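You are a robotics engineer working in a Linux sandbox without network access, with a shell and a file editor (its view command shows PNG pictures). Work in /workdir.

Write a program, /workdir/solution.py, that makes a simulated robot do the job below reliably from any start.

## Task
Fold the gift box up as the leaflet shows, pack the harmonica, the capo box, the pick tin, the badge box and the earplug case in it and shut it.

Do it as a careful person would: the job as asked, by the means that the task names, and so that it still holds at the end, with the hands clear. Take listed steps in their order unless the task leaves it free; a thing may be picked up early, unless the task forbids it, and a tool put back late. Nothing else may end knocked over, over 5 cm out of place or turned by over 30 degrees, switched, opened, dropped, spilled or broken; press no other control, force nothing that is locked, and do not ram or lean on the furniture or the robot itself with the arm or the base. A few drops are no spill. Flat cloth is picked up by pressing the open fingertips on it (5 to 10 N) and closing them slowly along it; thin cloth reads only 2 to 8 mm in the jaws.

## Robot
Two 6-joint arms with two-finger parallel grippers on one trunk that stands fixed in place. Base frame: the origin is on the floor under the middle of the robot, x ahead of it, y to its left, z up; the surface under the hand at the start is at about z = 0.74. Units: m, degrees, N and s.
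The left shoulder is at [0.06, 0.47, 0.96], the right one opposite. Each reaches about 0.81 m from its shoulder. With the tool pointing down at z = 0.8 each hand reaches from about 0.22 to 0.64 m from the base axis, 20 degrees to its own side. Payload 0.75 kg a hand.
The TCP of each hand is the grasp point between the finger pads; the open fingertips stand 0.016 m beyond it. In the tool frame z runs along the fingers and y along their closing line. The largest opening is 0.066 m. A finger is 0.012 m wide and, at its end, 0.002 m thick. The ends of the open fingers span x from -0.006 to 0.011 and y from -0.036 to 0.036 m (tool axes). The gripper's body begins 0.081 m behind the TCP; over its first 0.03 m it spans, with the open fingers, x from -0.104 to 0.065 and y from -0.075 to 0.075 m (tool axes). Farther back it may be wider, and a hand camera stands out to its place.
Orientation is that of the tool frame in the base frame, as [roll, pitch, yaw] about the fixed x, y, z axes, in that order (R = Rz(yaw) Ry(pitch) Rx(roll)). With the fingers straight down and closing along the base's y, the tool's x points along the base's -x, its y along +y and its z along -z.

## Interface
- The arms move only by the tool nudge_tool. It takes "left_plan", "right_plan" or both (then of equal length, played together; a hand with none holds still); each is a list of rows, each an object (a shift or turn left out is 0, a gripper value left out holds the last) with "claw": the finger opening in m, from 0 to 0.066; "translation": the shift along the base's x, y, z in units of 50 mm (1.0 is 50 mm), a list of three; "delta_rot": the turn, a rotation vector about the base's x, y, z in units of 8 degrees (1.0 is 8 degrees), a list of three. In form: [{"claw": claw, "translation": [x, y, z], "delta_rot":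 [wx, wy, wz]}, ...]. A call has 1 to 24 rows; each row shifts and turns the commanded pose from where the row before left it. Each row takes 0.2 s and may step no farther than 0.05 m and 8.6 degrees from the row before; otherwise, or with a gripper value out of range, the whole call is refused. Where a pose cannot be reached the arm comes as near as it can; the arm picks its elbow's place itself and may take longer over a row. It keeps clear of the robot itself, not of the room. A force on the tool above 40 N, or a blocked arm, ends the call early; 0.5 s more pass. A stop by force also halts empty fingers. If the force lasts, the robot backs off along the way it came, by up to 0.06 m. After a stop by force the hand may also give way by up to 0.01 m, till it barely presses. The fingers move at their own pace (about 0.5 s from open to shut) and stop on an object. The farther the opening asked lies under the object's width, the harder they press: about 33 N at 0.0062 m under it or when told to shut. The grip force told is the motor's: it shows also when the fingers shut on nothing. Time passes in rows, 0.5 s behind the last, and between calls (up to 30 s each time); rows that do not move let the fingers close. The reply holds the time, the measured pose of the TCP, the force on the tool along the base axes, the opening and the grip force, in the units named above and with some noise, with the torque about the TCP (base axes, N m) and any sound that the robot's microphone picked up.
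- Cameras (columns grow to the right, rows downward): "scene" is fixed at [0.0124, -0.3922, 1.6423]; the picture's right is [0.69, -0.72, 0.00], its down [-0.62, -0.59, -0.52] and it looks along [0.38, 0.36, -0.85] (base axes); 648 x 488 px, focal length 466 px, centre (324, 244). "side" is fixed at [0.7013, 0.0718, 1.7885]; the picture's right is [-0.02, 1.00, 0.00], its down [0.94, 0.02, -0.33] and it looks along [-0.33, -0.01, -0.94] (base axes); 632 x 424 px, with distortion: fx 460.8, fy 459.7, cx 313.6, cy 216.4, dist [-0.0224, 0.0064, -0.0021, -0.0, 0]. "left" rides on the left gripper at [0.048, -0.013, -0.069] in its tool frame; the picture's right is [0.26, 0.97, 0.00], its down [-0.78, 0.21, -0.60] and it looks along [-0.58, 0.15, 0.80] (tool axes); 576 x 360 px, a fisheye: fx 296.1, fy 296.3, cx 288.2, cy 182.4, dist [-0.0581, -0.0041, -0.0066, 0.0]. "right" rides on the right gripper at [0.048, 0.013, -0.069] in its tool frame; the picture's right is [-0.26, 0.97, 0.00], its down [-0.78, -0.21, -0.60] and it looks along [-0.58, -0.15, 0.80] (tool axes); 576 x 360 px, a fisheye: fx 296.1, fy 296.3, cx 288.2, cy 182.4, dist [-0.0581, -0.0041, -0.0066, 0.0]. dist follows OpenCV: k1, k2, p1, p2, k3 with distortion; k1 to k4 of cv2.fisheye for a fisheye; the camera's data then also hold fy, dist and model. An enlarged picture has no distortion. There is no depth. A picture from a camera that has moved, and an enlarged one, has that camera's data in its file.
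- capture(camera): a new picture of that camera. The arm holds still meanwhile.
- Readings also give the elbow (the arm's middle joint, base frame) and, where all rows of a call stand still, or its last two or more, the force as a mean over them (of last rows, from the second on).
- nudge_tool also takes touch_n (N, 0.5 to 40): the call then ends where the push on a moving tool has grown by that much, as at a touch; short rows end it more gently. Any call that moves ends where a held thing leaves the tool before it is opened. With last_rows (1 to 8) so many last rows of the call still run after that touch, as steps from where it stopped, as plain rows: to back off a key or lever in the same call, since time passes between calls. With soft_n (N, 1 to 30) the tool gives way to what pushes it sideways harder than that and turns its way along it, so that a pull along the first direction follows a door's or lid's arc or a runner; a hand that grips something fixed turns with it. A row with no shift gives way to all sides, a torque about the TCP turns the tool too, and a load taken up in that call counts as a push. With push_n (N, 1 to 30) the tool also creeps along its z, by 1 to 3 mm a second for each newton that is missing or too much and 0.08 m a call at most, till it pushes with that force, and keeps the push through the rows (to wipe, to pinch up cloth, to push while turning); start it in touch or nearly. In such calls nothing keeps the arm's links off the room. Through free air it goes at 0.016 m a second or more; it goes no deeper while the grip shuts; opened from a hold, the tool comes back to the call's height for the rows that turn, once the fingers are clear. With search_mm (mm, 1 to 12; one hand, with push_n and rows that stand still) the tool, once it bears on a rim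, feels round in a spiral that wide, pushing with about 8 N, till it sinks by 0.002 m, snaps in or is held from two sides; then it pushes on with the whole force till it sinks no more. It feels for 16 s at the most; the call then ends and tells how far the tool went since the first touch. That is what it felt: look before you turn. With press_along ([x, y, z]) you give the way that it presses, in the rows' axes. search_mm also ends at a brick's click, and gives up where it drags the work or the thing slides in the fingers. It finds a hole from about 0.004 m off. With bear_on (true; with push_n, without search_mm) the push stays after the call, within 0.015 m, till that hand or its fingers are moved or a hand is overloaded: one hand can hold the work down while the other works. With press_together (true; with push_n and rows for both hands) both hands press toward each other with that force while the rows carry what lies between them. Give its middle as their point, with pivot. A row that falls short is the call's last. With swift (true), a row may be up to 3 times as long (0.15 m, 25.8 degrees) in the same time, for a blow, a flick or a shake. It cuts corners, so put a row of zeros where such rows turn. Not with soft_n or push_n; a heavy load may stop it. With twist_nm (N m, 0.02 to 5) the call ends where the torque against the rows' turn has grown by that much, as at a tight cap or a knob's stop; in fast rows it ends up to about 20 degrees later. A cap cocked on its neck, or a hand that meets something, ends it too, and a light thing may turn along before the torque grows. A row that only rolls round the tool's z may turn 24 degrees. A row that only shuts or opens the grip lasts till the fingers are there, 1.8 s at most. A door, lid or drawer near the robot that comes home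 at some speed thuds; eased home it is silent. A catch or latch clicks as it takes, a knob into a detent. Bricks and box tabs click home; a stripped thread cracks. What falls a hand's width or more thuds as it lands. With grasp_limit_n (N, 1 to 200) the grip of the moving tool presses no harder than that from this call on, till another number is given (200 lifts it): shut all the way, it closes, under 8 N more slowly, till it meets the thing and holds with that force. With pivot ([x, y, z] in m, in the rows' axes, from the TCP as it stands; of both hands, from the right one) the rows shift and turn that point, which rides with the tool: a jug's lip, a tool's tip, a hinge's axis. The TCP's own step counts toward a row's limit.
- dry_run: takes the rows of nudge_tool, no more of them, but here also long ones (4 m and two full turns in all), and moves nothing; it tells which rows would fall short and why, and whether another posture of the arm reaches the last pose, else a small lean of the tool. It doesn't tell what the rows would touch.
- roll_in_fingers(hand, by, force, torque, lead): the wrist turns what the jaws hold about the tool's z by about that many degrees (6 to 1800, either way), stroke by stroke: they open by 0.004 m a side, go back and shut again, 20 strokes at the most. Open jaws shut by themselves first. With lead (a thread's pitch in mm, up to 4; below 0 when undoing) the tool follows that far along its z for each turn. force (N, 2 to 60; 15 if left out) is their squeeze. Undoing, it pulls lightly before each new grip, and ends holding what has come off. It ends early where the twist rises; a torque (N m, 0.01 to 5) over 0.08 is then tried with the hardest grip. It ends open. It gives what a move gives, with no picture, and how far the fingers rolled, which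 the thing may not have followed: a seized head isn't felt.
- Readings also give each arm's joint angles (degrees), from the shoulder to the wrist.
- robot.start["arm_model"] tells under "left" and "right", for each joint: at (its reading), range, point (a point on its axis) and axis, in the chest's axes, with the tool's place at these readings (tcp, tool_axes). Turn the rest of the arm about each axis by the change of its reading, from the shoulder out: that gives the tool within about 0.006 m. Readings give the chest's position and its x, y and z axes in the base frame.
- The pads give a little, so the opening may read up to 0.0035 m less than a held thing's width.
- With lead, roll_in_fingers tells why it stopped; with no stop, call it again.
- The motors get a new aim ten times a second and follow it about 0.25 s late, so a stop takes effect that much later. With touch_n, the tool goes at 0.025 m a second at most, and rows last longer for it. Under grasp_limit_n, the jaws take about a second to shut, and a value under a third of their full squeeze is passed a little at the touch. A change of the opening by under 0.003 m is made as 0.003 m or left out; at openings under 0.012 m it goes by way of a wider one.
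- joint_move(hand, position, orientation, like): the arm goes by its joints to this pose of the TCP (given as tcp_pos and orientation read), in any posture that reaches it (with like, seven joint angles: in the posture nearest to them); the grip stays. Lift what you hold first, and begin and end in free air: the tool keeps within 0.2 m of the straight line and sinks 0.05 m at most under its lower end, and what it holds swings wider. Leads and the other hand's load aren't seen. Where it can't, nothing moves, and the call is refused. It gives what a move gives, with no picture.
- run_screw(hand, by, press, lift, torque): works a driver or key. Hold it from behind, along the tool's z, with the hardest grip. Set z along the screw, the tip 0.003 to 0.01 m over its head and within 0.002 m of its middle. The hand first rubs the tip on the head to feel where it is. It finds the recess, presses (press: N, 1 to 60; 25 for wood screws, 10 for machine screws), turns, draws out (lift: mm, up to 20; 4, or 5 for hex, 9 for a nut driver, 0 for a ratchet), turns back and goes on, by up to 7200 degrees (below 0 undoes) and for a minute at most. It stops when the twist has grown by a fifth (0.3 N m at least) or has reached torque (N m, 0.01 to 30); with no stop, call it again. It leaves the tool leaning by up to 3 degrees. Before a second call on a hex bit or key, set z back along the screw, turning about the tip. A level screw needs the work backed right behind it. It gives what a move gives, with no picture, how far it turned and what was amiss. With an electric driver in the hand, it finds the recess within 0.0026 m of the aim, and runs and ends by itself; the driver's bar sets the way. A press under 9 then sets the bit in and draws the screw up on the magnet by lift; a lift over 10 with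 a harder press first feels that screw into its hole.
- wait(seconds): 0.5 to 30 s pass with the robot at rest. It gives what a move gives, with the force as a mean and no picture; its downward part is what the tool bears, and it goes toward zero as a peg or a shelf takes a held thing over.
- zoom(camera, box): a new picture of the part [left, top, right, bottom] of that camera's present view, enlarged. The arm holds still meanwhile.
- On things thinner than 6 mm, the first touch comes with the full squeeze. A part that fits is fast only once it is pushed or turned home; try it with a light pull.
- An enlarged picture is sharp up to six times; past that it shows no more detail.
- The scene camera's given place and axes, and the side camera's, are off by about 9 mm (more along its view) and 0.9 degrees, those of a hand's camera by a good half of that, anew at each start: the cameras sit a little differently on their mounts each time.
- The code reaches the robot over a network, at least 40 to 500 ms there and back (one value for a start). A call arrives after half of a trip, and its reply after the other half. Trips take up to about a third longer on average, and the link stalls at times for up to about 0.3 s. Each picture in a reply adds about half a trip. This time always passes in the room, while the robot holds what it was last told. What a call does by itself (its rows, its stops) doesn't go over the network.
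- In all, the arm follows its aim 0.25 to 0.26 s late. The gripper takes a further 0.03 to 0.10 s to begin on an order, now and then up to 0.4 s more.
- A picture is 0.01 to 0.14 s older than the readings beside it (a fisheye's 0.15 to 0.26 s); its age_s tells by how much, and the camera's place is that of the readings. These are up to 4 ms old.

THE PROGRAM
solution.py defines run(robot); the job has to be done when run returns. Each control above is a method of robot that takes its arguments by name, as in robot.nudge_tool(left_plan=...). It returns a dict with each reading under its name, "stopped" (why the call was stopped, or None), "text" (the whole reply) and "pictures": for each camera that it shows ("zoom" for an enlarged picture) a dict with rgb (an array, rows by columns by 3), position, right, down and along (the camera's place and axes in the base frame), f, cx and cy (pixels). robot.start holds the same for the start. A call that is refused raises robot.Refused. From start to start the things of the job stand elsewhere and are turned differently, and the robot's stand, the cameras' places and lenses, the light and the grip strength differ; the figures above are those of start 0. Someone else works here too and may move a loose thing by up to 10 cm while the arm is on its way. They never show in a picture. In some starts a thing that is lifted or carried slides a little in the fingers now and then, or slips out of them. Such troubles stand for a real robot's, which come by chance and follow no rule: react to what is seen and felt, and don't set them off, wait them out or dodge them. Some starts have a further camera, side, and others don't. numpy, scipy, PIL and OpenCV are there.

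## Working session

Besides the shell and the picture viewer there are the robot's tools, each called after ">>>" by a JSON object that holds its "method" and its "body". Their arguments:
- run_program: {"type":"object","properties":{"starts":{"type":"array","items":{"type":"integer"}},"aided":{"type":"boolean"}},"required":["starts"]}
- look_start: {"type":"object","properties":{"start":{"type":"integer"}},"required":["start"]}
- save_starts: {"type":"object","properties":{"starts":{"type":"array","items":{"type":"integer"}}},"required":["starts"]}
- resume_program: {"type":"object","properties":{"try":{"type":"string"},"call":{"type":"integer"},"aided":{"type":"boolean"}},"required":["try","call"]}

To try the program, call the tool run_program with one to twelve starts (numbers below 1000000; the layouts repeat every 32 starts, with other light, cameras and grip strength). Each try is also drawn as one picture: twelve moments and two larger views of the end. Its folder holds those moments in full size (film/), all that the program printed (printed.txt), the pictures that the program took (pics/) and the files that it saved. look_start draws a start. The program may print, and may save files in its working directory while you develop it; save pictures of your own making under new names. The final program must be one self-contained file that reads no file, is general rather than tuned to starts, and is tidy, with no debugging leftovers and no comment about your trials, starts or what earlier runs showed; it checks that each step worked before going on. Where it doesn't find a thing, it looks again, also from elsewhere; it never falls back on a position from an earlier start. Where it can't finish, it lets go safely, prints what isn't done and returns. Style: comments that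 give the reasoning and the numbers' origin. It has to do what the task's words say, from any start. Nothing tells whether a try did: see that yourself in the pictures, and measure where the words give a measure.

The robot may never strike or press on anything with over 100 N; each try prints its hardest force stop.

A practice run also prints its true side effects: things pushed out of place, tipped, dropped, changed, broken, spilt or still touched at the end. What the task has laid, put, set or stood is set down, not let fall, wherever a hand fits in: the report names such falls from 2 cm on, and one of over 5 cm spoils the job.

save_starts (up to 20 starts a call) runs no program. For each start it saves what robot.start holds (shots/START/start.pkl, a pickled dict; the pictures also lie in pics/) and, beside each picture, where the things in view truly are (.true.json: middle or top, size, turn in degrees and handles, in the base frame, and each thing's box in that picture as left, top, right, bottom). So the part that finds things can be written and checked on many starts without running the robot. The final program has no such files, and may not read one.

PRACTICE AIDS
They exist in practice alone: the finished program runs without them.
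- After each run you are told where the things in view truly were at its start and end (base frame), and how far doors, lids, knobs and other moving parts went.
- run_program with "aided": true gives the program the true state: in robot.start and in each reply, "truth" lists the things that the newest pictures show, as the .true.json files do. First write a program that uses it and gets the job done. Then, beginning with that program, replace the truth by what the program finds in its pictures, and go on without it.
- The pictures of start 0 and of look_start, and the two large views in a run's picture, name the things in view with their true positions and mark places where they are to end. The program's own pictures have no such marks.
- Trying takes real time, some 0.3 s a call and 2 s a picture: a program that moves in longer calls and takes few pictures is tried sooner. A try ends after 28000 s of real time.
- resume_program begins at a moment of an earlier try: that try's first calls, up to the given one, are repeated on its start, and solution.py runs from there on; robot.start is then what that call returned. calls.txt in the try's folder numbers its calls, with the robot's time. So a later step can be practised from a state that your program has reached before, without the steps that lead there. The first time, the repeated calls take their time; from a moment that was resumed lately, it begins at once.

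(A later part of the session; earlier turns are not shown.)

```bash
cd /workdir; cat src/a_geometry.py src/b_motion.py
```

```text
"""Folds a roll-end gift box, packs five things into it and shuts it.

The hand cameras do all the measuring. The flat blank serves as their calibration target, and a hinged model of it is
fitted to the pictures before and after each fold. Card springs back, so every crease that has to stay by itself is
bent well past its angle. One hand holds the light box down while the other folds.

Poses are 4x4 matrices in metres and angles are in degrees. Places on the box are in millimetres in the box's own axes:
the origin is under the middle of its floor, +y points to the lid, +x away from the robot and +z up.
"""
from itertools import product

import cv2
import numpy as np
from scipy.optimize import least_squares
from scipy.spatial.transform import Rotation

TABLE = 0.74
UP = np.array([0, 0, 1.0])


class Trouble(Exception):
    """A move was cut short, or a check found that a step did not work."""


# ---------------------------------------------------------------------------------------------------------- geometry

def unit(v):
    return np.asarray(v, float) / np.linalg.norm(v)


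def cos_sin(angle):
    return np.cos(np.radians(angle)), np.sin(np.radians(angle))


def turn(vector):
    """The rotation matrix of a rotation vector."""
    return cv2.Rodrigues(np.radians(np.asarray(vector, float)))[0]


def turn_vector(R):
    return np.degrees(Rotation.from_matrix(R).as_rotvec())


def pose(position=(0, 0, 0), R=np.eye(3)):
    T = np.eye(4)
    T[:3, :3], T[:3, 3] = R, position
    return T


def inverse(T):
    return pose(-T[:3, :3].T @ T[:3, 3], T[:3, :3].T)


def apply(T, points):
    return np.asarray(points) @ T[:3, :3].T + T[:3, 3]


def about(point, vector):
    """A turn about an axis through the point."""
    R = turn(vector)
    return pose(np.asarray(point) - R @ point, R)


def on_table(x, y, yaw):
    return pose((x, y, TABLE), turn(UP * yaw))


def heading(v):
    return np.degrees(np.arctan2(v[1], v[0]))


def blend(A, B, share):
    R = turn(turn_vector(B[:3, :3] @ A[:3, :3].T) * share) @ A[:3, :3]
    return pose(A[:3, 3] + (B - A)[:3, 3] * share, R)


def apart(A, B):
    """The distance and the angle between two poses."""
    return np.linalg.norm((A - B)[:3, 3]), np.linalg.norm(turn_vector(B[:3, :3] @ A[:3, :3].T))


def pointing(azimuth, lean, spin=0):
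    """The fingers down, leaning out toward the azimuth and spun about themselves."""
    return turn(UP * azimuth) @ turn([0, -lean, 0]) @ np.diag([-1.0, 1, -1]) @ turn(UP * spin)


# -------------------------------------------------------------------------------------------------------- kinematics

# The links are those of robot.start["arm_model"]: the upper arm is 0.3 m with a 0.06 m offset at the elbow.
UPPER_ARM, CRANK, FOREARM, HAND = np.hypot(0.06, 0.3), np.degrees(np.arctan2(0.06, 0.3)), 0.3, 0.1997
SIDE = {'left': 1, 'right': -1}
SHOULDER = {hand: np.array([0.06, 0.47 * side, 0.96]) for hand, side in SIDE.items()}
SENSE = {'left': np.array([-1, 1, 1, -1, 1, -1.0]), 'right': np.ones(6)}
LOWEST, HIGHEST = np.array([-170, -100, 4, -170, -100, -170]), np.array([170, 67, 175, 170, 121, 170])


def chain(hand, q):
    """The TCP's pose, the six joint axes and a point on each."""
    a = q * SENSE[hand]
    shoulder, waist = SHOULDER[hand], turn(UP * a[0])
    elbow = shoulder + waist @ turn([0, a[1] + CRANK, 0])[:, 2] * UPPER_ARM
    forearm = waist @ turn([0, a[1] + a[2], 0])
    wrist = elbow + forearm[:, 2] * FOREARM
    rolled = forearm @ turn(UP * a[3])
    R = rolled @ turn([0, a[4], 0]) @ turn(UP * a[5])
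    axes = np.array([UP, waist[:, 1], waist[:, 1], forearm[:, 2], rolled[:, 1], R[:, 2]]) * SENSE[hand][:, None]
    return pose(wrist + R[:, 2] * HAND, R), axes, np.array([shoulder, shoulder, elbow, wrist, wrist, wrist])


def forward(hand, q):
    return chain(hand, q)[0]


def joints_for(hand, T, near=None):
    """The elbow-up joint angles for a TCP pose, with the wrist as near as possible to `near`; None if too far."""
    wrist = T[:3, 3] - T[:3, 2] * HAND - SHOULDER[hand]
    d = np.linalg.norm(wrist)
    if d > UPPER_ARM + FOREARM - 1e-4:
        return None
    rise, inner, elbow = np.degrees(np.arccos([wrist[2] / d,
                                               (UPPER_ARM ** 2 + d * d - FOREARM ** 2) / (2 * UPPER_ARM * d),
                                               (UPPER_ARM ** 2 + FOREARM ** 2 - d * d) / (2 * UPPER_ARM * FOREARM)]))
    a = [heading(wrist), rise - inner - CRANK, 180 - elbow + CRANK]
    M = (turn(UP * a[0]) @ turn([0, a[1] + a[2], 0])).T @ T[:3, :3]
    a += [heading(M[:, 2]), np.degrees(np.arccos(np.clip(M[2, 2], -1, 1))), heading([-M[2, 0], M[2, 1]])]
    q = np.array(a) * SENSE[hand]
    if near is None:
        return q
    flipped = q * [1, 1, 1, 1, -1, 1] + [0, 0, 0, 180, 0, 180]
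    return min((near + (c - near + 180) % 360 - 180 for c in (q, flipped)), key=lambda c: abs(c - near).sum())


def gravity(hand, q):
    """The joint torques from the links' own weight; the masses (kg) are estimates for a light arm of this size."""
    T, axes, at = chain(hand, q)
    links = [(1, 0.79, at[1] + (at[2] - at[1]) * 0.7), (2, 0.32, at[2] + (at[4] - at[2]) * 0.35),
             (3, 0.41, at[2] + (at[4] - at[2]) * 0.85), (4, 0.12, apply(T, [0, 0, -0.155])),
             (5, 0.85, apply(T, [-0.02, 0, -0.1]))]
    return sum((axes * np.cross(middle - at, -9.81 * mass * UP)).sum(1) * (np.arange(6) <= last)
               for last, mass, middle in links)


# ----------------------------------------------------------------------------------------------------------- pictures

class Picture:
    """A picture with its lens and its camera's pose T."""

    def __init__(self, data):
        self.rgb = data['rgb']
        axes = np.array([data['right'], data['down'], data['along']]).T
        self.T = pose(data['position'], Rotation.from_matrix(axes).as_matrix())
        self.focal = np.array([data['f'], data.get('fy', data['f'])])
        self.centre = np.array([data['cx'], data['cy']])
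        self.k = np.array(data.get('dist', np.zeros(5)), float)
        self.fisheye = data.get('model') == 'fisheye'
        self.smooth = cv2.GaussianBlur(self.rgb.astype('f'), (0, 0), 0.8)
        self.colour = colours(self.smooth)

    def spread(self, angle):
        k, a2 = self.k, angle * angle
        return 1 + a2 * (k[0] + a2 * (k[1] + a2 * (k[2] + a2 * k[3])))

    def project(self, points, T=None):
        Q = apply(inverse(self.T if T is None else T), points)
        if self.fisheye:
            r = np.hypot(Q[..., 0], Q[..., 1]) + 1e-12
            angle = np.minimum(np.arctan2(r, Q[..., 2]), 1.35)
            return Q[..., :2] * (angle * self.spread(angle) / r)[..., None] * self.focal + self.centre
        # The fixed cameras only give a first guess, so their slight distortion is left out.
        return Q[..., :2] / np.maximum(Q[..., 2:], 1e-3) * self.focal + self.centre

    def rays(self, pixels, T=None):
        """The directions, in the base's axes, in which pixels of a hand camera look."""
        m = (pixels - self.centre) / self.focal
        angle = r = np.linalg.norm(m, axis=-1, keepdims=True) + 1e-12
        for _ in range(12):
            angle = np.minimum(r / self.spread(angle), 1.35)
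        return np.concatenate([m * np.sin(angle) / r, np.cos(angle)], -1) @ (self.T if T is None else T)[:3, :3].T

    def sample(self, layer, pixels):
        pixels = pixels.astype('f')
        return cv2.remap(layer.astype('f'), pixels[..., 0], pixels[..., 1], cv2.INTER_LINEAR)


def colours(image):
    """Masks of the colours that matter. They are told from the table's wood by the logarithms of red over green and
    blue over green, which shade and a camera's colour cast leave alone. The bounds lie midway between the materials:
    card (0.7, 0.2), orange (0.4, -0.45), yellow (0, -0.8), green (-0.5, 0.05), blue (-0.4, 0.6), steel (-0.1, 0.27)."""
    red, green, blue = np.log(image + 6).transpose(2, 0, 1)
    a, b = red - green, blue - green
    woody = (a > 0.03) & (a < 0.32) & (b > -0.55) & (b < -0.21) & (green > 4.1)
    wood = [np.median(c[woody]) for c in (a, b, green)] if woody.sum() > 500 else (0.18, -0.37, 5.0)
    a, b, dark = a - wood[0], b - wood[1], np.log(image.max(2) + 6) < wood[2] - 0.95
    found = {'card': (a > 0.42) & (b > -0.08), 'orange': (a > 0.25) & (b < -0.15),
             'yellow': (abs(a) < 0.2) & (b < -0.3), 'green': (a < -0.2) & (b < -0.9 * a), 'blue': (a < -0.1) & (b > 0.38),
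             'pale': (a > -0.22) & (a < 0.02) & (b > 0.13) & (b < 0.4), 'wood': np.hypot(a - 0.01, b) < 0.1,
             'brass': (a > 0.04) & (a < 0.35) & (a - b > 0.17) & (b < 0)}
    return {'dark': dark, **{name: mask & ~dark for name, mask in found.items()}}


GRID = 0.002  # the cell of the maps of the table, which cover the arms' whole reach on it
CELLS = np.stack(np.meshgrid(np.arange(0.1, 0.86, GRID), np.arange(-0.7, 0.7, GRID), indexing='ij'), -1)


def cells(points):
    index = np.clip(np.round((np.asarray(points)[..., :2] - CELLS[0, 0]) / GRID), 0, np.array(CELLS.shape[:2]) - 1)
    return tuple(np.moveaxis(index.astype('i'), -1, 0))


def painted(polygons, margin=0):
    """A map of the polygons, widened by a margin in mm."""
    mask = np.zeros(CELLS.shape[:2], np.uint8)
    for polygon in polygons:
        cv2.fillPoly(mask, [np.array(cells(polygon)).T[:, ::-1].copy()], 1)
    return cv2.dilate(mask, cv2.getStructuringElement(cv2.MORPH_ELLIPSE, (2 * int(margin / GRID / 1e3) + 1,) * 2)) > 0


def from_above(picture, layer, height=0.0):
    """A layer of the picture as a map of the plane at this height over the table."""
    points = np.dstack([CELLS, np.full(CELLS.shape[:2], TABLE + height)])
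    return picture.sample(layer, picture.project(points))


def best_match(evidence, polygons, yaws, rim):
    """Where on a map the polygons have the most evidence inside and the least in a rim round them: score, x, y, yaw."""
    half = int(np.linalg.norm(np.concatenate(polygons), axis=1).max() / GRID) + rim + 1
    best = (-np.inf, 0, 0, 0)
    for yaw in yaws:
        inside = np.zeros((2 * half + 1,) * 2, np.uint8)
        for polygon in polygons:
            cv2.fillPoly(inside, [np.round(polygon @ turn(UP * yaw)[:2, :2].T / GRID + half).astype('i')[:, ::-1]], 1)
        around = cv2.dilate(inside, np.ones((2 * rim + 1,) * 2, np.uint8)) - inside
        kernel = (inside / inside.sum() - around / around.sum()) / 2
        score = cv2.filter2D(evidence, -1, kernel.astype('f'), borderType=cv2.BORDER_CONSTANT)
        cell = np.unravel_index(score.argmax(), score.shape)
        best = max(best, (score[cell], *CELLS[cell], yaw))
    return best


def climb(score, x, steps):
    """Maximises a score that is not smooth by trying steps up and down each variable, halving them three times."""
    x, best = np.array(x, float), score(np.array(x, float))
    for scale in (1, 1 / 2, 1 / 4, 1 / 8):
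        for _ in range(8):
            before = best
            for step in np.r_[np.diag(steps), -np.diag(steps)] * scale:
                if (value := score(x + step)) > best:
                    x, best = x + step, value
            if best == before:
                break
    return x, best


# ------------------------------------------------------------------------------------------------------------ motion

OPEN = 66  # mm
TIPS = 0.016  # the fingertips' distance beyond the TCP
EASY_STRETCH = 0.56  # with the wrist farther from the shoulder, joint friction reads nearly as the 40 N force stop

# How each soft joint trails its command, from its readings at rest: degrees per N m of the arm's weight, degrees of
# play, and degrees per N m of a push at the tool. The first two are only first guesses and are learnt on the way.
SAG = np.array([0, 0.17, 0.08, 0.9, 0.5, 0])
PLAY = np.array([0.21, 1.1, 0.54, 0.12, 0.37, 0.26])
GIVE = np.array([0.33, 0.17, 0.17, 0.7, 0.7, 3.0])

# Points on the gripper's rail, its two cameras and its motor, in tool axes from the fingertips (mm).
BODY = np.array([point for xs, ys, zs in [((-22, 22), range(-75, 76, 25), (-97, -127)),
                                          ((-104, -75, -45), (-22, 22), (-104, -151)),
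                                          ((40, 65), (-30, 0, 30), (-78, -116)),
                                          ((-35, 35), (-35, 35), (-150, -186))] for point in product(xs, ys, zs)]) / 1e3


def finger_point(side, outer, back, gap, edge):
    """A point of a finger in tool axes from the tips (mm), `back` behind them. The tip is 10 by 1.9 mm, and the
    slopes are those of its four faces as the hand camera shows them."""
    x = 5 + 0.18 * back if edge > 0 else -5 - 0.376 * back
    return np.array([x, side * (gap / 2 + (1.9 + 0.47 * back if outer else 0.106 * back)), -back])


def gripper(gap):
    """Points all over the gripper at this opening."""
    fingers = [finger_point(side, outer, back, gap, edge)
               for side, outer, back, edge in product((1, -1), (0, 1), range(0, 61, 6), (1, -1))]
    return np.r_[np.array(fingers) / 1e3, BODY]


class Arm:
    """An arm's readings and calibration, and the commands that bring its fingertips where they are wanted."""

    def __init__(self, hand, start):
        self.hand = hand
        self.read(start)
        self.zero = np.zeros(6)  # the joints' zero errors
        self.tool = pose(UP * TIPS)  # the point midway between the fingertips, from the TCP
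        self.camera = inverse(self.reading) @ Picture(start['pictures'][hand]).T
        self.aim = self.q.copy()  # the joint readings that the last move aimed at
        self.ordered = self.q - SAG * gravity(hand, self.q)
        self.command = forward(hand, self.ordered)
        self.way = np.zeros(6)  # the side of its play that each joint lies on, -1 to 1
        self.lag = np.stack([np.zeros(6), SAG, -PLAY], 1)
        self.doubt = np.array([np.diag([0.3, 0.3 * sag, 0.3 * play]) ** 2 for sag, play in zip(SAG, PLAY)])
        self.leftover = np.zeros((3, 6))
        self.force, self.contact = np.zeros(3), np.zeros(3)  # the push that is kept up, and where on the tool

    def read(self, reply):
        told = np.delete(reply[self.hand + '_joint angles'], 2)
        self.reading = pose(reply[self.hand + '_tcp_pos'],
                            Rotation.from_euler('xyz', reply[self.hand + '_orientation'], degrees=True).as_matrix())
        q = joints_for(self.hand, self.reading, told)  # the pose is told more finely than the angles
        self.q = told if q is None or abs(q - told).max() > 0.6 else q
        self.gap = reply[self.hand + '_finger_gap'] * 1e3

    def restart(self):
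        """After a stop the robot's commanded pose is the measured one."""
        self.command, self.ordered, self.aim, self.force = self.reading, self.q.copy(), self.q.copy(), np.zeros(3)

    def at(self, q):
        return forward(self.hand, q + self.zero) @ self.tool

    def now(self):
        return self.at(self.q)

    def goal(self):
        return self.at(self.aim)

    def stretch(self, T):
        return np.linalg.norm(apply(T @ inverse(self.tool), -UP * HAND) - SHOULDER[self.hand])

    def joints(self, T, near=None):
        q = joints_for(self.hand, T @ inverse(self.tool), None if near is None else near + self.zero)
        return q - self.zero if q is not None and ((q - self.zero > LOWEST) & (q - self.zero < HIGHEST)).all() else None

    def solve(self, T, near=None):
        q = self.joints(T, near)
        if q is None:
            raise Trouble(f'the {self.hand} hand cannot reach {T[:3, 3].round(3)}')
        return q

    def line(self, goals, step=0.03, angle=7):
        """A joint path along straight lines through the goals."""
        path = [self.aim]
        for goal in goals:
            T = self.at(path[-1])
            count = max(1, int(np.ceil(max(np.divide(apart(T, goal), (step, angle))) - 1e-6)))
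            for i in range(count):
                path.append(self.solve(blend(T, goal, (i + 1) / count), path[-1]))
        return path[1:]

    def swing(self, goal, step=0.04):
        """A joint path that takes the tips straight to the goal and lets the wrist turn the way its limits allow."""
        start, end = self.aim, self.solve(goal)
        poses = [self.at(q) for q in np.linspace(start, end, 9)]
        count = 8 * max(max(np.divide(apart(a, b), (step, 7.5))) for a, b in zip(poses, poses[1:]))
        count = int(max(count, abs(end - start).max() / 12)) + 1
        path = []
        for share in np.arange(1, count + 1) / count:
            q = start + (end - start) * share
            T = pose(poses[0][:3, 3] + (goal - poses[0])[:3, 3] * share, self.at(q)[:3, :3])
            straight = self.joints(T, q)
            path.append(q if straight is None or abs(straight - q).max() > 40 else straight)
        return path

    def causes(self, q):
        return np.stack([np.ones(6), gravity(self.hand, q), self.way], 1)

    def order(self, q, force):
        """Aims at the readings q: orders the joints beyond them by their lag and by what the push will bend them."""
        self.way, self.aim = np.clip(self.way + (q - self.aim) / 0.12, -1, 1), q
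        if force[2] < -5:
            self.way[1] = 1  # a push down takes up the shoulder's play
        _, axes, points = chain(self.hand, q)
        load = (axes * np.cross(apply(self.at(q), self.contact) - points, force)).sum(1)
        error, way, where = self.leftover  # what the model missed at the last stop still holds near there
        near = np.exp(-(((q - where) / [15, 15, 15, 50, 50, 50]) ** 2).sum()) * np.clip(way * self.way, 0, 1)
        self.ordered = q - (self.lag * self.causes(q)).sum(1) - error * near + GIVE * load
        return forward(self.hand, self.ordered)

    def learn(self):
        """Updates each joint's lag by recursive least squares from where it came to rest in free air."""
        causes = self.causes(self.q)
        for j, error in enumerate(self.q - self.ordered - (self.lag * causes).sum(1)):
            self.doubt[j][0, 0] += 0.01 ** 2
            gain = self.doubt[j] @ causes[j] / (causes[j] @ self.doubt[j] @ causes[j] + 0.25 ** 2)
            self.lag[j] += gain * error
            self.doubt[j] -= np.outer(gain, causes[j] @ self.doubt[j])
        self.leftover = np.array([self.q - self.ordered - (self.lag * causes).sum(1), self.way, self.q])


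class Rig:
    """Both arms, and the calls to the robot."""

    def __init__(self, robot):
        self.robot = robot
        self.arms = {hand: Arm(hand, robot.start) for hand in SIDE}
        self.clicks = 0

    def call(self, name, **arguments):
        try:
            reply = getattr(self.robot, name)(**arguments)
        except self.robot.Refused as refusal:
            for arm in self.arms.values():
                arm.aim = arm.q.copy()
            raise Trouble(str(refusal)) from None
        if 'left_tcp_pos' in reply:
            for arm in self.arms.values():
                arm.read(reply)
        self.clicks += sum(line.count('click') for line in reply['text'].split('\n') if line.startswith('heard'))
        if reply.get('stopped'):
            # A stop resets both hands' commands, so a hand that was only holding the box has to press anew.
            holding = {arm: (arm.aim, arm.force) for hand, arm in self.arms.items() if arm.force.any()
                       and f'({hand} hand)' not in reply['stopped'] and hand + '_plan' not in arguments}
            for arm in self.arms.values():
                arm.restart()
            for arm, (q, force) in holding.items():
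                self.play({arm: [q] * 3}, force={arm: force})
        return reply

    def play(self, paths, claw=None, force=None, free=False, **options):
        """Plays joint paths together. `claw` gives openings in mm (one, or one a row) and `force` the push that is to
        have built up by the end. After a move through free air the arms learn their lag."""
        count = max(map(len, paths.values()))
        paths = {arm: np.array([arm.aim, *path]) for arm, path in paths.items()}
        forces = {arm: np.linspace(arm.force, (force or {}).get(arm, arm.force), count + 1) for arm in paths}
        plans = {arm: [] for arm in paths}
        for i in range(1, count + 1):
            goals = {}
            for arm, path in paths.items():
                q = np.array([np.interp(i / count, np.linspace(0, 1, len(path)), joint) for joint in path.T])
                arm.force = forces[arm][i]
                goals[arm] = arm.order(q, arm.force)
            split = int(max(max(np.divide(apart(arm.command, T), (0.049, 8.4))) for arm, T in goals.items())) + 1
            for arm, T in goals.items():
                row = {'translation': ((T - arm.command)[:3, 3] / 0.05 / split).tolist(),
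                       'delta_rot': (turn_vector(T[:3, :3] @ arm.command[:3, :3].T) / 8 / split).tolist()}
                opening = (claw or {}).get(arm)
                if opening is not None:
                    row['claw'] = float(np.clip(opening[i - 1] if np.ndim(opening) else opening, 0, OPEN) / 1e3)
                plans[arm] += [row] * split
                arm.command = T
        for i in range(0, max(map(len, plans.values())), 24):
            reply = self.call('nudge_tool', **{arm.hand + '_plan': plan[i:i + 24] for arm, plan in plans.items()},
                              **options)
            if reply['stopped'] or 'out of reach' in reply['text']:
                for arm in paths:
                    arm.restart()
                raise Trouble(reply['stopped'] or 'a pose is out of reach')
        for arm in paths:
            if free and not arm.force.any():
                arm.learn()

    def move(self, arm, path, claw=None, force=None, free=False):
        self.play({arm: path}, {arm: claw}, None if force is None else {arm: force}, free)

    def line(self, arm, *goals, step=0.03, angle=7, **more):
        self.move(arm, arm.line(goals, step, angle), **more)

    def push(self, arm, newtons, rows=3):
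        """Presses down where the hand is."""
        self.move(arm, [arm.aim] * rows, force=-newtons * UP)

    def settle(self, arm):
        """Takes up what is left of the lag after a move through free air."""
        for _ in range(2):
            if apart(arm.now(), arm.goal())[0] > 0.0015:
                short = arm.aim - arm.q
                arm.way = np.where(abs(short) > 0.15, np.sign(short), arm.way)
                self.move(arm, [arm.aim], free=True)

    def claw(self, arm, opening, limit=200):
        row = {'claw': float(np.clip(opening, 0, OPEN) / 1e3)}
        self.call('nudge_tool', **{arm.hand + '_plan': [row]}, grasp_limit_n=limit)

    def wait(self, seconds):
        self.call('wait', seconds=seconds)

    def capture(self, camera):
        return Picture(self.call('capture', camera=camera)['pictures'][camera])

    def view(self, arm):
        """A hand camera's picture with its calibrated pose. The picture is up to 0.26 s old, hence the pause."""
        self.wait(0.5)
        if not arm.force.any():
            arm.learn()
        picture = self.capture(arm.hand)
        picture.T = forward(arm.hand, arm.q + arm.zero) @ arm.camera
        return picture
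```

```bash
cd /workdir; cat src/c_blank.py src/d_things.py
```

```text
# ------------------------------------------------------------------------------------------------- the box's model

def mirrored(outline):
    return [(-x, y) for x, y in outline[::-1]]


def symmetric(outline):
    return outline + mirrored(outline)


# The flat blank as measured in enlarged pictures (mm). The card is 3 mm thick and bends about its middle layer.
# name: the panel that it hangs on, a point of its crease, the axis about which it folds up, its outline
CARD = 3
SIDE_WALL = [(96.5, -74), (149.6, -74), (149.6, 74), (96.5, 74)]
BACK_EAR = [(100, 73.3), (147.8, 73.3), (147.8, 113.6), (137.7, 133.3), (100, 133.3)]
FRONT_EAR = [(x, -y) for x, y in BACK_EAR[::-1]]
WING = [(91.8, 136.5), (94, 136.6), (101, 138.3), (110, 143.8), (119.3, 154), (128, 167.5), (137.2, 185.4),
        (137.2, 248.6), (91.8, 266.9)]
TAB = [(37.6, -191.3), (68.6, -191.3), (71.3, -188.2), (35, -188.2)]
PANELS = {
    'floor': (None, None, None, symmetric([(96.5, -76.5), (96.5, 76.5)])),
    'far side': ('floor', (96.5, 0), (0, -1), SIDE_WALL),
    'near side': ('floor', (-96.5, 0), (0, 1), mirrored(SIDE_WALL)),
    'far front ear': ('far side', (0, -73.3), (-1, 0), FRONT_EAR),
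    'near front ear': ('near side', (0, -73.3), (-1, 0), mirrored(FRONT_EAR)),
    'far back ear': ('far side', (0, 73.3), (1, 0), BACK_EAR),
    'near back ear': ('near side', (0, 73.3), (1, 0), mirrored(BACK_EAR)),
    'front': ('floor', (0, -76.5), (-1, 0), symmetric([(98.2, -131), (98.2, -76.5)])),
    'top': ('front', (0, -129.5), (-1, 0), symmetric([(94, -136.4), (94, -129.5)])),
    'inner': ('top', (0, -136.4), (-1, 0), symmetric([(90.7, -188.2), (94, -136.4)])),
    'far tab': ('inner', (0, 0), (1, 0), TAB),
    'near tab': ('inner', (0, 0), (1, 0), mirrored(TAB)),
    'back': ('floor', (0, 76.5), (1, 0), symmetric([(96.7, 76.5), (96.7, 130.3)])),
    'lid': ('back', (0, 129.6), (1, 0), symmetric([(93, 129.6), (93, 273.6)])),
    'far wing': ('lid', (91.8, 0), (0, -1), WING),
    'near wing': ('lid', (-91.8, 0), (0, 1), mirrored(WING)),
    'flap': ('lid', (0, 272.7), (1, 0), symmetric([(87.5, 272.7), (75.7, 318)])),
}
OUTLINES = {name: np.array(panel[3]) / 1e3 for name, panel in PANELS.items()}
NEAR, FAR = -1, 1
WHICH = {NEAR: 'near ', FAR: 'far '}


def prism(outline):
    """A panel's bounding planes (normal, offset), and points every 4 mm along its rim with their outward normals."""
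    edges = np.roll(outline, -1, 0) - outline
    lengths = np.linalg.norm(edges, axis=1)
    normals = np.c_[edges[:, 1], -edges[:, 0], 0 * lengths] / lengths[:, None]
    planes = np.r_[np.c_[normals, (normals[:, :2] * outline).sum(1)], [[0, 0, 1, CARD / 1e3], [0, 0, -1, 0]]]
    rim = [np.r_[corner + edge * t / length, 0, normal]
           for corner, edge, length, normal in zip(outline, edges, lengths, normals) if length > 0.006
           for t in np.linspace(0.002, length - 0.002, max(2, int(length / 0.004)))]
    return planes, np.array(rim)


PRISMS = {name: prism(outline) for name, outline in OUTLINES.items()}


class Box:
    """The box's pose T and the angle of each crease (0 is flat). T is a mirror image if the lid lies to the right."""

    def __init__(self, T=np.eye(4), angle=None):
        self.T, self.angle = T, {**dict.fromkeys(PANELS, 0.0), **(angle or {})}

    @staticmethod
    def lying(x, y, yaw):
        T = on_table(x, y, yaw)
        return Box(T @ np.diag([np.sign(T[0, 0]), 1, 1, 1]))

    def changed(self, shift=(0, 0, 0), angle=None):
        """The box slid by x and y (mm) and turned on the table, with some creases at other angles."""
        T = pose([shift[0] / 1e3, shift[1] / 1e3, 0]) @ about(self.T[:3, 3], UP * shift[2]) @ self.T
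        return Box(T, {**self.angle, **(angle or {})})

    def frames(self):
        """For each panel, the pose that takes its points in the flat blank to where they are now."""
        frames = {None: self.T}
        for name, (parent, point, axis, _) in PANELS.items():
            frames[name] = frames[parent]
            if self.angle[name]:
                frames[name] = frames[name] @ about(np.r_[point, CARD / 2] / 1e3, np.r_[axis, 0] * self.angle[name])
        del frames[None]
        return frames

    def place(self, panels, points):
        frames = np.array(list(self.frames().values()))[panels]
        return np.einsum('nij,nj->ni', frames[:, :3, :3], points) + frames[:, :3, 3]

    def outlines(self):
        return [apply(frame, np.c_[OUTLINES[name], 0 * OUTLINES[name][:, 0]]) for name, frame in self.frames().items()]

    def relief(self):
        """A map of how high the card reaches within 24 mm of each cell."""
        heights = np.zeros(CELLS.shape[:2], 'f')
        for name, frame in self.frames().items():
            rim = apply(frame, PRISMS[name][1][:, :3])
            points = np.concatenate(np.linspace(rim, rim.mean(0), 8))
            np.maximum.at(heights, cells(points), points[:, 2])
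        return cv2.dilate(heights, cv2.getStructuringElement(cv2.MORPH_ELLIPSE, (25, 25)))

    def clearance(self, points):
        """About how far the nearest of the points is from the card."""
        return min((apply(inverse(frame), points) @ PRISMS[name][0][:, :3].T - PRISMS[name][0][:, 3]).max(1).min()
                   for name, frame in self.frames().items())

    def covers(self, eye, rays):
        """Which of the rays from the eye meet the card."""
        met = np.zeros(len(rays), bool)
        for name, frame in self.frames().items():
            planes = PRISMS[name][0]
            normals = planes[:, :3] @ frame[:3, :3].T
            slope = rays @ normals.T + 1e-12
            distance = (planes[:, 3] - normals @ (eye - frame[:3, 3])) / slope
            met |= np.where(slope < 0, distance, 0).max(1) < np.where(slope > 0, distance, 9).min(1)
        return met

    def silhouette(self, picture, T):
        """Points of the silhouette as seen from T: their panel, place in the flat blank, pixel and outward normal."""
        parts = []
        for i, (name, frame) in enumerate(self.frames().items()):
            rim, eye = PRISMS[name][1], apply(inverse(frame), T[:3, 3])
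            edge_seen = ((eye - rim[:, :3]) * rim[:, 3:]).sum(1) > 0
            for z, outward, face_seen in ((CARD / 1e3, UP, eye[2] > CARD / 1e3), (0, -UP, eye[2] < 0)):
                flat, normal = np.split(rim[edge_seen != face_seen] + [0, 0, z, 0, 0, 0], 2, axis=1)
                parts.append((np.full(len(flat), i), flat, apply(frame, flat),
                              np.cross(UP, normal) @ frame[:3, :3].T, (normal + outward) @ frame[:3, :3].T))
        panels, flat, points, along, outward = map(np.concatenate, zip(*parts))
        pixels = picture.project(points, T)
        normals = edge_normals(picture.project(points + along * 1e-4, T) - pixels,
                               picture.project(points + outward * 1e-4, T) - pixels)
        ok = (pixels > 3).all(1) & (pixels < np.array(picture.rgb.shape[1::-1]) - 4).all(1)
        ok &= (points - T[:3, 3]) @ T[:3, 2] > 0.02
        for beyond in (1, 5):
            ok[ok] = ~self.covers(T[:3, 3], picture.rays(pixels[ok] + normals[ok] * beyond, T))
        return panels[ok], flat[ok], pixels[ok], normals[ok]

    def agreement(self, picture, T):
        """The pixels where card is both expected and seen, less those where it is expected and table is seen."""
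        if 'evidence' not in picture.colour:
            picture.colour['evidence'] = card_evidence(picture)[::2, ::2]
        mask = np.zeros(picture.colour['evidence'].shape, np.uint8)
        for name, frame in self.frames().items():
            for z in (0, CARD / 1e3):
                rim = apply(frame, PRISMS[name][1][:, :3] + UP * z)
                cv2.fillPoly(mask, [np.round(picture.project(rim, T) * 8).astype('i')], 1, shift=4)
        return float(picture.colour['evidence'][mask > 0].sum())


def card_evidence(picture):
    return (picture.colour['card'] * 1.0 - picture.colour['wood']).astype('f')


def edge_normals(along, outward):
    normals = along[:, ::-1] * [1, -1] / (np.linalg.norm(along, axis=1, keepdims=True) + 1e-12)
    return normals * np.sign((outward * normals).sum(1))[:, None]


def across(pixels, normals, reach):
    """Half-pixel steps along the normals, and the pixels there."""
    steps = np.arange(-reach, reach + 0.1, 0.5)
    return steps, pixels[:, None] + steps[:, None] * normals[:, None]


def strongest(rise, steps):
    """Where each row of brightness rises peaks, and whether the peak stands out of the grain (4 grey levels)."""
    k, rows = np.clip(rise.argmax(1), 1, rise.shape[1] - 2), np.arange(len(rise))
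    a, b, c = rise[rows, k - 1], rise[rows, k], rise[rows, k + 1]
    offset = steps[k] + np.clip((a - c) / np.minimum(a - 2 * b + c, -1e-6) / 4, -0.25, 0.25)
    return offset[:, None], (b >= a) & (b >= c) & (b > 4)


def card_edges(picture, pixels, normals, reach):
    """The nearby points where red card gives way to something light; the green channel shows that step best."""
    r, g, b = picture.smooth.transpose(2, 0, 1)
    steps, spots = across(pixels, normals, reach + 5)
    green = picture.sample(g, spots)
    red = picture.sample((g < 0.55 * r) & (b < 0.65 * r) & (r > 35) & ~picture.colour['orange'], spots) > 0.5
    light = picture.sample((g > 0.64 * r) & (g > 0.45 * np.percentile(g, 90)), spots) > 0.5
    rise = (green[:, 11:-9] - green[:, 9:-11]) * (red[:, :-20] | red[:, 4:-16]) * light[:, 16:-4]
    offset, ok = strongest(rise, steps[10:-10])
    return pixels + offset * normals, ok


def find_blank(pictures):
    """The flat blank's rough pose from all the pictures together, and the quality of the match (1 at best)."""
    total = sum(from_above(picture, card_evidence(picture)) for picture in pictures)
    seen = sum(from_above(picture, abs(card_evidence(picture))) for picture in pictures)
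    evidence, outlines = (total / (seen + 0.1)).astype('f'), list(OUTLINES.values())
    yaw = best_match(evidence, outlines, range(0, 360, 6), rim=12)[3]
    quality, *place = best_match(evidence, outlines, yaw + np.arange(-4, 5), rim=12)
    return Box.lying(*place), quality


def fit_box(box, picture, names, anchor):
    """Slides the box and turns the named creases till the model lies on the picture. The first, wide search goes by
    the red area, the second by its edges. Gives the box and the share of the edge points that fit."""
    def changed(start, x):
        return start.changed(x[:3], {name: start.angle[name] + d for name, d in zip(names, x[3:])})

    def coarse(x):  # the penalty keeps what the picture does not show at its expected value
        return changed(box, x).agreement(picture, picture.T) - 2 * (abs(x) * ([1, 1, 2] + [0.3] * len(names))).sum()

    start = changed(box, climb(coarse, np.zeros(3 + len(names)), [12, 12, 4] + [24] * len(names))[0])

    def eye(x):
        return picture.T @ pose(x[-6:-3] / 1e3, turn(x[-3:]))

    def misfit(x):
        e = ((picture.project(changed(start, x).place(panels, flat), eye(x)) - found) * normals).sum(1)
        e /= max(reach / 6, 0.7)
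        return np.r_[np.sign(e) * np.sqrt(np.log1p(e * e)), x / spread]

    # The calibrated camera may still be out by some 0.7 mm and 0.25 degrees.
    spread = np.r_[8, 8, 3, [12] * len(names), [0.7] * 3, [0.25] * 3]
    x = np.zeros(len(spread))
    for reach in (16, 10, 6, 3):
        panels, flat, pixels, normals = changed(start, x).silhouette(picture, eye(x))
        found, ok = card_edges(picture, pixels, normals, reach) if len(pixels) else (pixels, np.zeros(0, bool))
        if ok.sum() < 25:
            return box, 0.0
        panels, flat, found, normals = panels[ok], flat[ok], found[ok], normals[ok]
        result = least_squares(misfit, x, xtol=1e-4, ftol=1e-4, x_scale=spread)
        x = result.x
    # What the fit blamed on the camera holds for the fingers too, so the box is told as it lies from them.
    slip = apply(picture.T @ inverse(eye(x)), anchor) - anchor
    return changed(start, x).changed([*slip[:2] * 1e3, 0]), (abs(result.fun[:-len(x)]) < 1.25).mean()


# ------------------------------------------------------------------------------------------------------- calibration

def camera_from_blank(picture, box):
    """The camera's pose as the flat blank's outline tells it, the point that it was turned about and the covariance."""
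    hub = apply(picture.T, [0, 0, 0.1])

    def eye(x):
        return pose(x[:3]) @ about(hub, x[3:]) @ picture.T

    def misfit(x):
        return np.r_[((picture.project(points, eye(x)) - found) * normals).sum(1) / max(reach / 6, 0.5),
                     x[:3] / 0.03, x[3:] / 7]

    x = np.zeros(6)
    x[[0, 1, 5]] = climb(lambda v: box.agreement(picture, eye(np.r_[v[:2], 0, 0, 0, v[2]])) - 500 * abs(v[:2]).sum(),
                         np.zeros(3), [0.016, 0.016, 3])[0]
    for reach in (40, 28, 16, 8, 4, 3):
        panels, flat, pixels, normals = box.silhouette(picture, eye(x))
        found, ok = card_edges(picture, pixels, normals, reach) if len(pixels) else (pixels, np.zeros(0, bool))
        if ok.sum() < 50:
            return None
        points, found, normals = box.place(panels, flat)[ok], found[ok], normals[ok]
        result = least_squares(misfit, x, loss='cauchy', x_scale=[1e-3] * 3 + [0.3] * 3, xtol=1e-4)
        x = result.x
    if (abs(result.fun[:-6]) < 1.4).mean() < 0.8:
        return None
    return eye(x), hub, np.linalg.inv(result.jac.T @ result.jac)


def camera_from_fingers(pictures, gap, guess):
    """The camera's pose as seen from the fingertips, from the outline of the dark fingers in the pictures' mean."""
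    points, along, inside = [], [], []
    for side in (1, -1):
        for a, b, count in (((1, 1, 1), (1, 25, 1), 16), ((0, 0, 1), (0, 0, -1), 12), ((0, 1, -1), (0, 30, -1), 16)):
            a, b = (finger_point(side, outer, back, gap * 1e3 - 0.4, edge) / 1e3 for outer, back, edge in (a, b))
            points += list(np.linspace(a, b, count) if count == 16 else np.linspace(a, b, count + 2)[1:-1])
            along += [(b - a) * 0.01] * count
            inside += [[0, side * (gap / 2 + 0.003), -0.012]] * count
    points, picture = np.array(points), pictures[0]
    bright = np.mean([p.smooth[..., 0] for p in pictures], 0)

    def eye(x):
        return pose(x[:3]) @ about(guess[:3, 3], x[3:]) @ guess

    def misfit(x):  # the camera is told better in angle than in place, so the angle is kept stiff at first
        return np.r_[((picture.project(points, eye(x)) - found) * normals).sum(1)[ok] / max(reach / 6, 0.5),
                     x[:3] / 0.01, x[3:] / (0.5 if reach < 10 else 0.05)]

    x = np.zeros(6)
    for reach in (35, 25, 15, 8, 4, 3):
        pixels = picture.project(points, eye(x))
        normals = edge_normals(picture.project(points + along, eye(x)) - pixels,
                               pixels - picture.project(inside, eye(x)))
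        steps, spots = across(pixels, normals, reach + 1)
        profile = picture.sample(bright, spots)
        offset, ok = strongest(profile[:, 2:] - profile[:, :-2], steps[1:-1])
        found = pixels + offset * normals
        result = least_squares(misfit, x, loss='cauchy', x_scale=[1e-3] * 3 + [0.3] * 3)
        x = result.x
    return eye(x), (abs(result.fun[:-6]) < 1.5).sum() / len(points)


def calibrate(shots, box, mounts):
    """Finds the blank's pose, the joints' zero errors and the cameras' mounts that explain all the shots at once.
    A shot is the hand, its joint readings and what camera_from_blank gave; `mounts` are the mounts as told."""
    def unpack(x):
        T = pose(UP * x[2] / 1e3) @ box.changed(x[[0, 1, 3]]).T
        return T, {hand: (np.r_[v[:5], 0], pose(v[5:8] / 1e3) @ mounts[hand] @ pose(R=turn(v[8:])))
                   for hand, v in zip(mounts, x[4:].reshape(-1, 11))}

    def misfit(x):
        T, arms = unpack(x)
        rows = []
        for (hand, q, camera, hub, _), weight in zip(shots, weights):
            error = box.T @ inverse(T) @ forward(hand, q + arms[hand][0]) @ arms[hand][1] @ inverse(camera)
            rows += list(weight @ np.r_[apply(error, hub) - hub, turn_vector(error[:3, :3])])
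        return np.r_[rows, x / spread] / 2

    # Play in the joints adds some 0.5 mm and 0.12 degrees to each shot's own uncertainty.
    weights = [np.linalg.cholesky(np.linalg.inv(shot[4] + np.diag([0.0005] * 3 + [0.12] * 3) ** 2)).T for shot in shots]
    spread = np.r_[20, 20, 1, 3, np.tile([3] * 5 + [12] * 3 + [3] * 3, len(mounts))]
    return unpack(least_squares(misfit, np.zeros(len(spread)), loss='soft_l1').x)


# ----------------------------------------------------------------------------------------------- the things to pack

# name: length, width and height in mm; the colours that it shows; those of its print and glare, which decide nothing
THINGS = {
    'harmonica': ((102, 27, 20), ('pale', 'brass'), ('yellow',)),
    'capo box': ((82, 36, 20), ('green',), ('pale',)),
    'pick tin': ((56, 40, 18), ('yellow',), ('pale', 'brass')),
    'badge box': ((72, 34, 18), ('blue',), ('pale',)),
    'earplug case': ((42, 42, 20), ('orange',), ('pale', 'brass')),
}


class Thing:
    """One of the things, lying at x, y with its length along yaw. The size (mm) tells which face is down."""

    def __init__(self, name, x, y, yaw, size=None, floor=0.0):
        self.name, self.size, self.floor = name, np.array(THINGS[name][0] if size is None else size), floor
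        self.T = pose(UP * floor) @ on_table(x, y, yaw)
        self.xy, self.yaw = np.array([x, y]), yaw
        self.round = name == 'earplug case' and self.size[0] == self.size[1]

    def moved(self, x, y, yaw):
        return Thing(self.name, x, y, yaw, self.size, self.floor)

    def footprint(self, margin=0):
        """Its outline in its own axes."""
        corners = np.array(cos_sin(np.arange(0, 360, 20))).T if self.round else [(1, 1), (-1, 1), (-1, -1), (1, -1)]
        return np.array(corners) * (self.size[:2] / 2 + margin) / 1e3

    def corners(self, margin=0):
        outline = self.footprint(margin)
        return apply(self.T, [[x, y, z] for z in (0, self.size[2] / 1e3) for x, y in outline])

    def outline(self, margin=0):
        return self.corners(margin)[:len(self.footprint())]

    def clearance(self, points):
        x, y, z = abs(apply(inverse(self.T), points)).T
        beyond = [np.hypot(x, y) - self.size[0] / 2e3] if self.round else [x - self.size[0] / 2e3, y - self.size[1] / 2e3]
        return np.max([*beyond, z - self.size[2] / 1e3], 0).min()


def likeness(picture, name):
    """+1 where the picture has the thing's colours, -1 where it has others, 0 where it is dark (fingers, print)."""
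    _, own, neutral = THINGS[name]
    colour = picture.colour
    layer = np.where(sum(colour[c] for c in ('wood', 'card', 'green', 'blue', 'yellow', 'orange', 'pale')), -1.0, 0.0)
    layer[sum(colour[c] for c in neutral) > 0] = 0
    layer[sum(colour[c] for c in own) > 0] = 1
    # Pale patches far longer than any of the things are the leaflet, the floor or a wall.
    count, patches, stats, _ = cv2.connectedComponentsWithStats(
        cv2.morphologyEx(colour['pale'].astype(np.uint8), cv2.MORPH_OPEN, np.ones((3, 3), np.uint8)))
    for i in 1 + np.flatnonzero(stats[1:count, cv2.CC_STAT_AREA] > 150):
        rays = picture.rays(np.argwhere(patches == i)[::7, ::-1])
        spots = rays[:, :2] * (picture.T[2, 3] - TABLE - 0.02) / np.maximum(-rays[:, 2:], 0.1)
        if np.ptp(spots, axis=0).max() > 0.16:
            layer[patches == i] = -1
    return layer.astype('f')


def fit_thing(picture, thing, layer):
    """Slides and turns the thing till its silhouette covers its colours; also gives how well it does (1 at best)."""
    def silhouette(x, margin=0):
        hull = cv2.convexHull(picture.project(thing.moved(*x).corners(margin)).astype('f'))
        return cv2.fillConvexPoly(np.zeros(layer.shape, np.uint8), np.round(hull * 16).astype('i'), 1, shift=4)

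    def score(x):
        inside = silhouette(x)
        return cv2.mean(layer, inside)[0] - cv2.mean(layer, silhouette(x, 7) - inside)[0]

    x, best = climb(score, [*thing.xy, thing.yaw], [0.006, 0.006, 8])
    pixels = picture.project(thing.moved(*x).corners())
    whole = (pixels > 0).all() and (pixels < layer.shape[::-1]).all()
    return thing.moved(*x), best / 2 * whole


def find_thing(picture, name, region, floor=0.0, tumbled=False):
    """The best match for a thing within a region of the table's map, and its quality. A thing that has fallen may
    lie on its side."""
    length, width, height = THINGS[name][0]
    layer = likeness(picture, name)
    fits = []
    for size in [(length, width, height), (length, height, width)][:1 + tumbled]:
        thing = Thing(name, 0, 0, 0, size, floor)
        evidence = np.where(region, from_above(picture, layer, floor + size[2] / 2e3), -1).astype('f')
        _, *x = best_match(evidence, [thing.footprint(2)], [0] if thing.round else range(0, 180, 12), rim=4)
        fits.append(fit_thing(picture, thing.moved(*x), layer))
    return max(fits, key=lambda fit: fit[1])
```

```bash
cd /workdir; cat src/e_bench.py
```

```text
# ---------------------------------------------------------------------------------------------- working on the box

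DOWN, AWAY, TO_LID, TO_FRONT = (0, 0, -1), (1, 0, 0), (0, 1, 0), (0, -1, 0)


class Bench(Rig):
    """What all the steps share: where the box is, moves in its axes, looking at it, holding it and sliding it."""

    def __init__(self, robot):
        super().__init__(robot)
        self.box = self.front = self.rear = None  # the hands on the side of the front wall and of the lid
        self.wood = np.zeros(CELLS.shape[:2])  # votes for bare table, less those for anything else but card or fingers

    def note_table(self, picture):
        colour = picture.colour
        self.wood += from_above(picture, np.where(colour['wood'], 2, (colour['card'] | colour['dark']) - 1))

    def other(self, arm):
        return self.rear if arm is self.front else self.front

    def vector(self, v):
        return self.box.T[:3, :3] @ np.asarray(v, float)

    def point(self, place):
        return apply(self.box.T, np.asarray(place) / 1e3)

    def local(self, point):
        return apply(inverse(self.box.T), point) * 1e3

    def tips(self, place, along, top, finger=None, gap=0):
        """The tool's pose with the tips at a place on the box, the fingers along a direction and the tool's -x (which
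        its camera looks toward) near `top`. With `finger`, it is the finger on that side that is at the place."""
        z, x = unit(self.vector(along)), -self.vector(top)
        x = unit(x - z * (x @ z))
        y = np.cross(z, x)
        offset = 0 if finger is None else np.sign(y @ self.vector(finger)) * gap / 2e3
        return pose(self.point(place) - y * offset, np.array([x, y, z]).T)

    def outward(self, arm, place, lean):
        """A direction for the fingers that leans the wrist back toward its shoulder, which spares the arm's reach."""
        c, s = cos_sin(lean)
        return unit((place - self.local(SHOULDER[arm.hand])) * [1, 1, 0]) * s - UP * c

    def lifted(self, poses, height=0.0):
        """The poses raised to this height at least, and so that the open gripper is 25 mm over the card around it."""
        relief, hand = self.box.relief(), gripper(OPEN)
        lifts = [max((relief[cells(points)] + 0.025 - points[:, 2]).max(), TABLE + height - T[2, 3], 0)
                 for T in poses for points in [apply(T, hand)]]
        return [pose(UP * max(lifts[max(i - 1, 0):i + 2])) @ T for i, T in enumerate(poses)]

    def route(self, arm, goal, height=0.06):
        """A joint path up, across and down to the goal."""
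        poses = [arm.at(q) for q in (arm.aim, *arm.swing(goal, 0.035))]
        return arm.line([*self.lifted(poses, height), goal], step=0.04, angle=10)

    def go(self, arm, goal, claw=None, height=0.06):
        if claw is not None and abs(arm.gap - claw) > 2:
            self.claw(arm, claw)
        self.move(arm, self.route(arm, goal, height), free=True)

    def parked(self, arm):
        side = SIDE[arm.hand]
        return pose([0.27, 0.40 * side, 0.98], pointing(-18 * side, 0))

    def park(self, *arms):
        paths = {arm: self.route(arm, self.parked(arm), 0.12) for arm in arms if apart(arm.goal(), self.parked(arm))[0] > 0.01}
        if paths:
            self.play(paths, free=True)

    def rise(self, arm, by=0.03):
        """Stops pressing and goes straight up."""
        self.line(arm, pose(UP * by) @ arm.goal(), step=0.01, force=np.zeros(3))

    def back_off(self, arm):
        """Frees a hand wherever it is: it eases its push, lets go and draws back along its fingers, then up."""
        for action in (lambda: self.push(arm, 0, 2), lambda: arm.gap > 1.2 and self.claw(arm, arm.gap + 22),
                       lambda: self.line(arm, arm.goal() @ pose(-UP * 0.03), step=0.01), lambda: self.rise(arm, 0.05)):
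            try:
                action()
            except Trouble:
                continue

    def attempt(self, what, arm, action, done, tries=3):
        """Repeats the action till the check passes."""
        for _ in range(tries):
            try:
                action()
            except Trouble as trouble:
                print(f'{what}: {trouble}')
                self.back_off(arm)
            if done():
                return
            print(f'{what}: not done yet')
        raise Trouble(f'could not {what}')

    def locate(self, arm, *names):
        """Corrects the box's pose and the named creases from where the hand is; tells whether the picture fitted."""
        box, share = fit_box(self.box, self.view(arm), names, arm.now()[:3, 3])
        if share > 0.6:
            self.box = box
        return share > 0.6

    def look(self, arm, y, *names, height=130):
        """Looks at the box from over its middle line, and from higher up and aside if that picture does not fit."""
        top = TO_LID if arm is self.front else TO_FRONT
        for place in np.array([(0, y, height), (-50, y - 40 * top[1], height + 60), (20, y - 70 * top[1], height + 90)]):
            leans = (self.tips(place, self.outward(arm, place, lean), top) for lean in range(0, 41, 5))
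            self.go(arm, next((T for T in leans if arm.stretch(T) < EASY_STRETCH - 0.02), self.parked(arm)), OPEN)
            if self.locate(arm, *names):
                return
        raise Trouble('lost sight of the box')

    def hold(self, arm, place, along, newtons):
        """Presses the box on the table with the shut fingertips."""
        if arm.force.any():
            self.rise(arm, 0.02)
        self.go(arm, self.tips(place + UP * 12, along, AWAY), claw=0)
        self.line(arm, self.tips(place + UP * 2, along, AWAY), step=0.005)
        arm.contact = np.zeros(3)
        self.push(arm, newtons)

    def slide(self, target, arm, *names):
        """Brings the box to a pose, and then leaves it to one arm. One hand presses on the floor and the other on the
        flat lid; their fingertips grip the card better than the table does."""
        def drag():
            start, held = self.box.T, {}
            aside = np.clip((0.4 - self.point((0, 180, 0))[0]) * 1e3, -40, 40)  # keeps the gripper off the platform
            for hand, spot in ((self.front, np.array([0, -5, 0])), (self.rear, np.array([aside, 180, 0]))):
                for lean in range(0, 41, 4):
                    along = self.outward(hand, spot, lean)
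                    held[hand] = inverse(start) @ self.tips(spot + UP * 2, along, AWAY)
                    if max(hand.stretch(T @ held[hand]) for T in (start, target)) < EASY_STRETCH - 0.012:
                        break
                self.hold(hand, spot, along, 6)
            # The table's friction, about 0.7 of the push, would bend the arms back by a centimetre.
            ways = {hand: ((target - start) @ T)[:3, 3] for hand, T in held.items()}
            pulls = {hand: 4.5 * way / max(np.linalg.norm(way), 0.012) - 6 * UP for hand, way in ways.items()}
            shares = np.linspace(0, 1, 4 + int(max(map(np.linalg.norm, ways.values())) / 0.008))[1:]
            self.play({hand: [hand.aim] * 2 for hand in held}, force=pulls)
            self.play({hand: hand.line([blend(start, target, share) @ T for share in shares], 1, 90)
                       for hand, T in held.items()})
            self.play({hand: [hand.aim] * 2 for hand in held}, force=dict.fromkeys(held, -5 * UP))
            self.box.T = target

        def there():
            distance, angle = apart(self.box.T, target)
            return distance < 0.013 and angle < 3.5

        def seen_there():
            for hand in self.arms.values():
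                self.rise(hand, 0.02)
            self.park(self.other(arm))
            self.look(arm, -130 if arm is self.front else 180, *names)
            return there()

        if not there():
            self.attempt('slide the box', arm, drag, seen_there, tries=4)

    # ---- finding the blank and calibrating on it

    def find_box(self):
        """Finds the flat blank; a true match scores over 0.55."""
        cameras = list(self.robot.start['pictures'])
        pictures = [Picture(self.robot.start['pictures'][name]) for name in cameras]
        for arm in (None, *self.arms.values()):
            if arm:
                self.park(*self.arms.values())
                self.move(arm, arm.swing(pose([0.3, 0.12 * SIDE[arm.hand], 1.03], pointing(0, 0))), free=True)
                self.wait(0.5)
                pictures = [self.capture(name) for name in cameras]
            self.box, quality = find_blank(pictures)
            if quality > 0.5:
                hands = [self.arms['right'], self.arms['left']]
                self.front, self.rear = hands if self.box.T[1, 1] > 0 else hands[::-1]
                return
        raise Trouble('the flat box is not to be seen')

    def calibrate_arms(self):
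        """The readings are out by millimetres and degrees, more than the folds allow. Each hand photographs the blank
        from poses that vary all its joints; its own fingers in those pictures tell where their tips are."""
        reference, shots, views, from_tips = Box(self.box.T), [], [], {}
        told = {hand: arm.camera for hand, arm in self.arms.items()}
        middle = self.point((0, 65, 0))
        self.park(*self.arms.values())
        for hand, arm in self.arms.items():
            side, pictures, count = SIDE[hand], [], len(shots)
            # from the blank's middle: x, y toward the arm, height; lean, sideways lean, spin. The last four are spares.
            for dx, dy, z, lean, aside, spin in (
                    (-0.03, 0.22, 0.19, 0, 0, 0), (-0.05, 0.10, 0.12, 10, 0, -70), (0.03, 0.12, 0.08, 15, 0, 80),
                    (-0.02, 0.10, 0.08, 15, 25, 20), (-0.08, 0.04, 0.08, 15, -25, -20), (-0.12, 0.16, 0.06, -8, 0, 10),
                    (0.0, 0.08, 0.12, 25, 0, -120), (-0.06, 0.15, 0.14, 5, 15, -30), (-0.1, 0.1, 0.1, 10, -15, 50),
                    (-0.02, 0.14, 0.16, 10, 0, 110), (-0.08, 0.18, 0.12, 0, 0, 30)):
                if len(pictures) >= 7 and len(shots) - count >= 6:
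                    break
                place = np.array([np.clip(middle[0] + dx, 0.27, 0.46), middle[1] + dy * side, TABLE + z])
                facing = turn(UP * heading(place - SHOULDER[hand])) @ turn([aside * side, 0, 0])
                poses = (pose(place, facing @ pointing(0, lean + more, spin * side)) for more in range(0, 45, 5))
                goal = next((T for T in poses if arm.stretch(T) < 0.58 and arm.joints(T) is not None), None)
                if goal is None:
                    continue
                self.move(arm, arm.swing(goal), free=True)
                pictures.append(self.view(arm))
                views.append((arm, arm.q, pictures[-1]))
                pictures[-1].T = reference.T @ inverse(self.box.T) @ pictures[-1].T
                if shot := camera_from_blank(pictures[-1], reference):
                    shots.append((hand, arm.q, *shot))
                    self.box.T, found = calibrate(shots, reference, told)
                    for other in self.arms.values():
                        other.zero, other.camera = found[other.hand]
            self.park(arm)
            # The fingertips' middle lies 4 mm along the tool's x from the TCP.
            from_tips[hand], share = camera_from_fingers(pictures, arm.gap / 1e3, pose([-0.004, 0, -TIPS]) @ told[hand])
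            if len(shots) - count < 4 or share < 0.5:
                raise Trouble(f'could not calibrate the {hand} arm')
        for hand, arm in self.arms.items():
            arm.tool = arm.camera @ inverse(from_tips[hand])


        for arm, q, picture in views:
            picture.T = forward(arm.hand, q + arm.zero) @ arm.camera
            self.note_table(picture)
```

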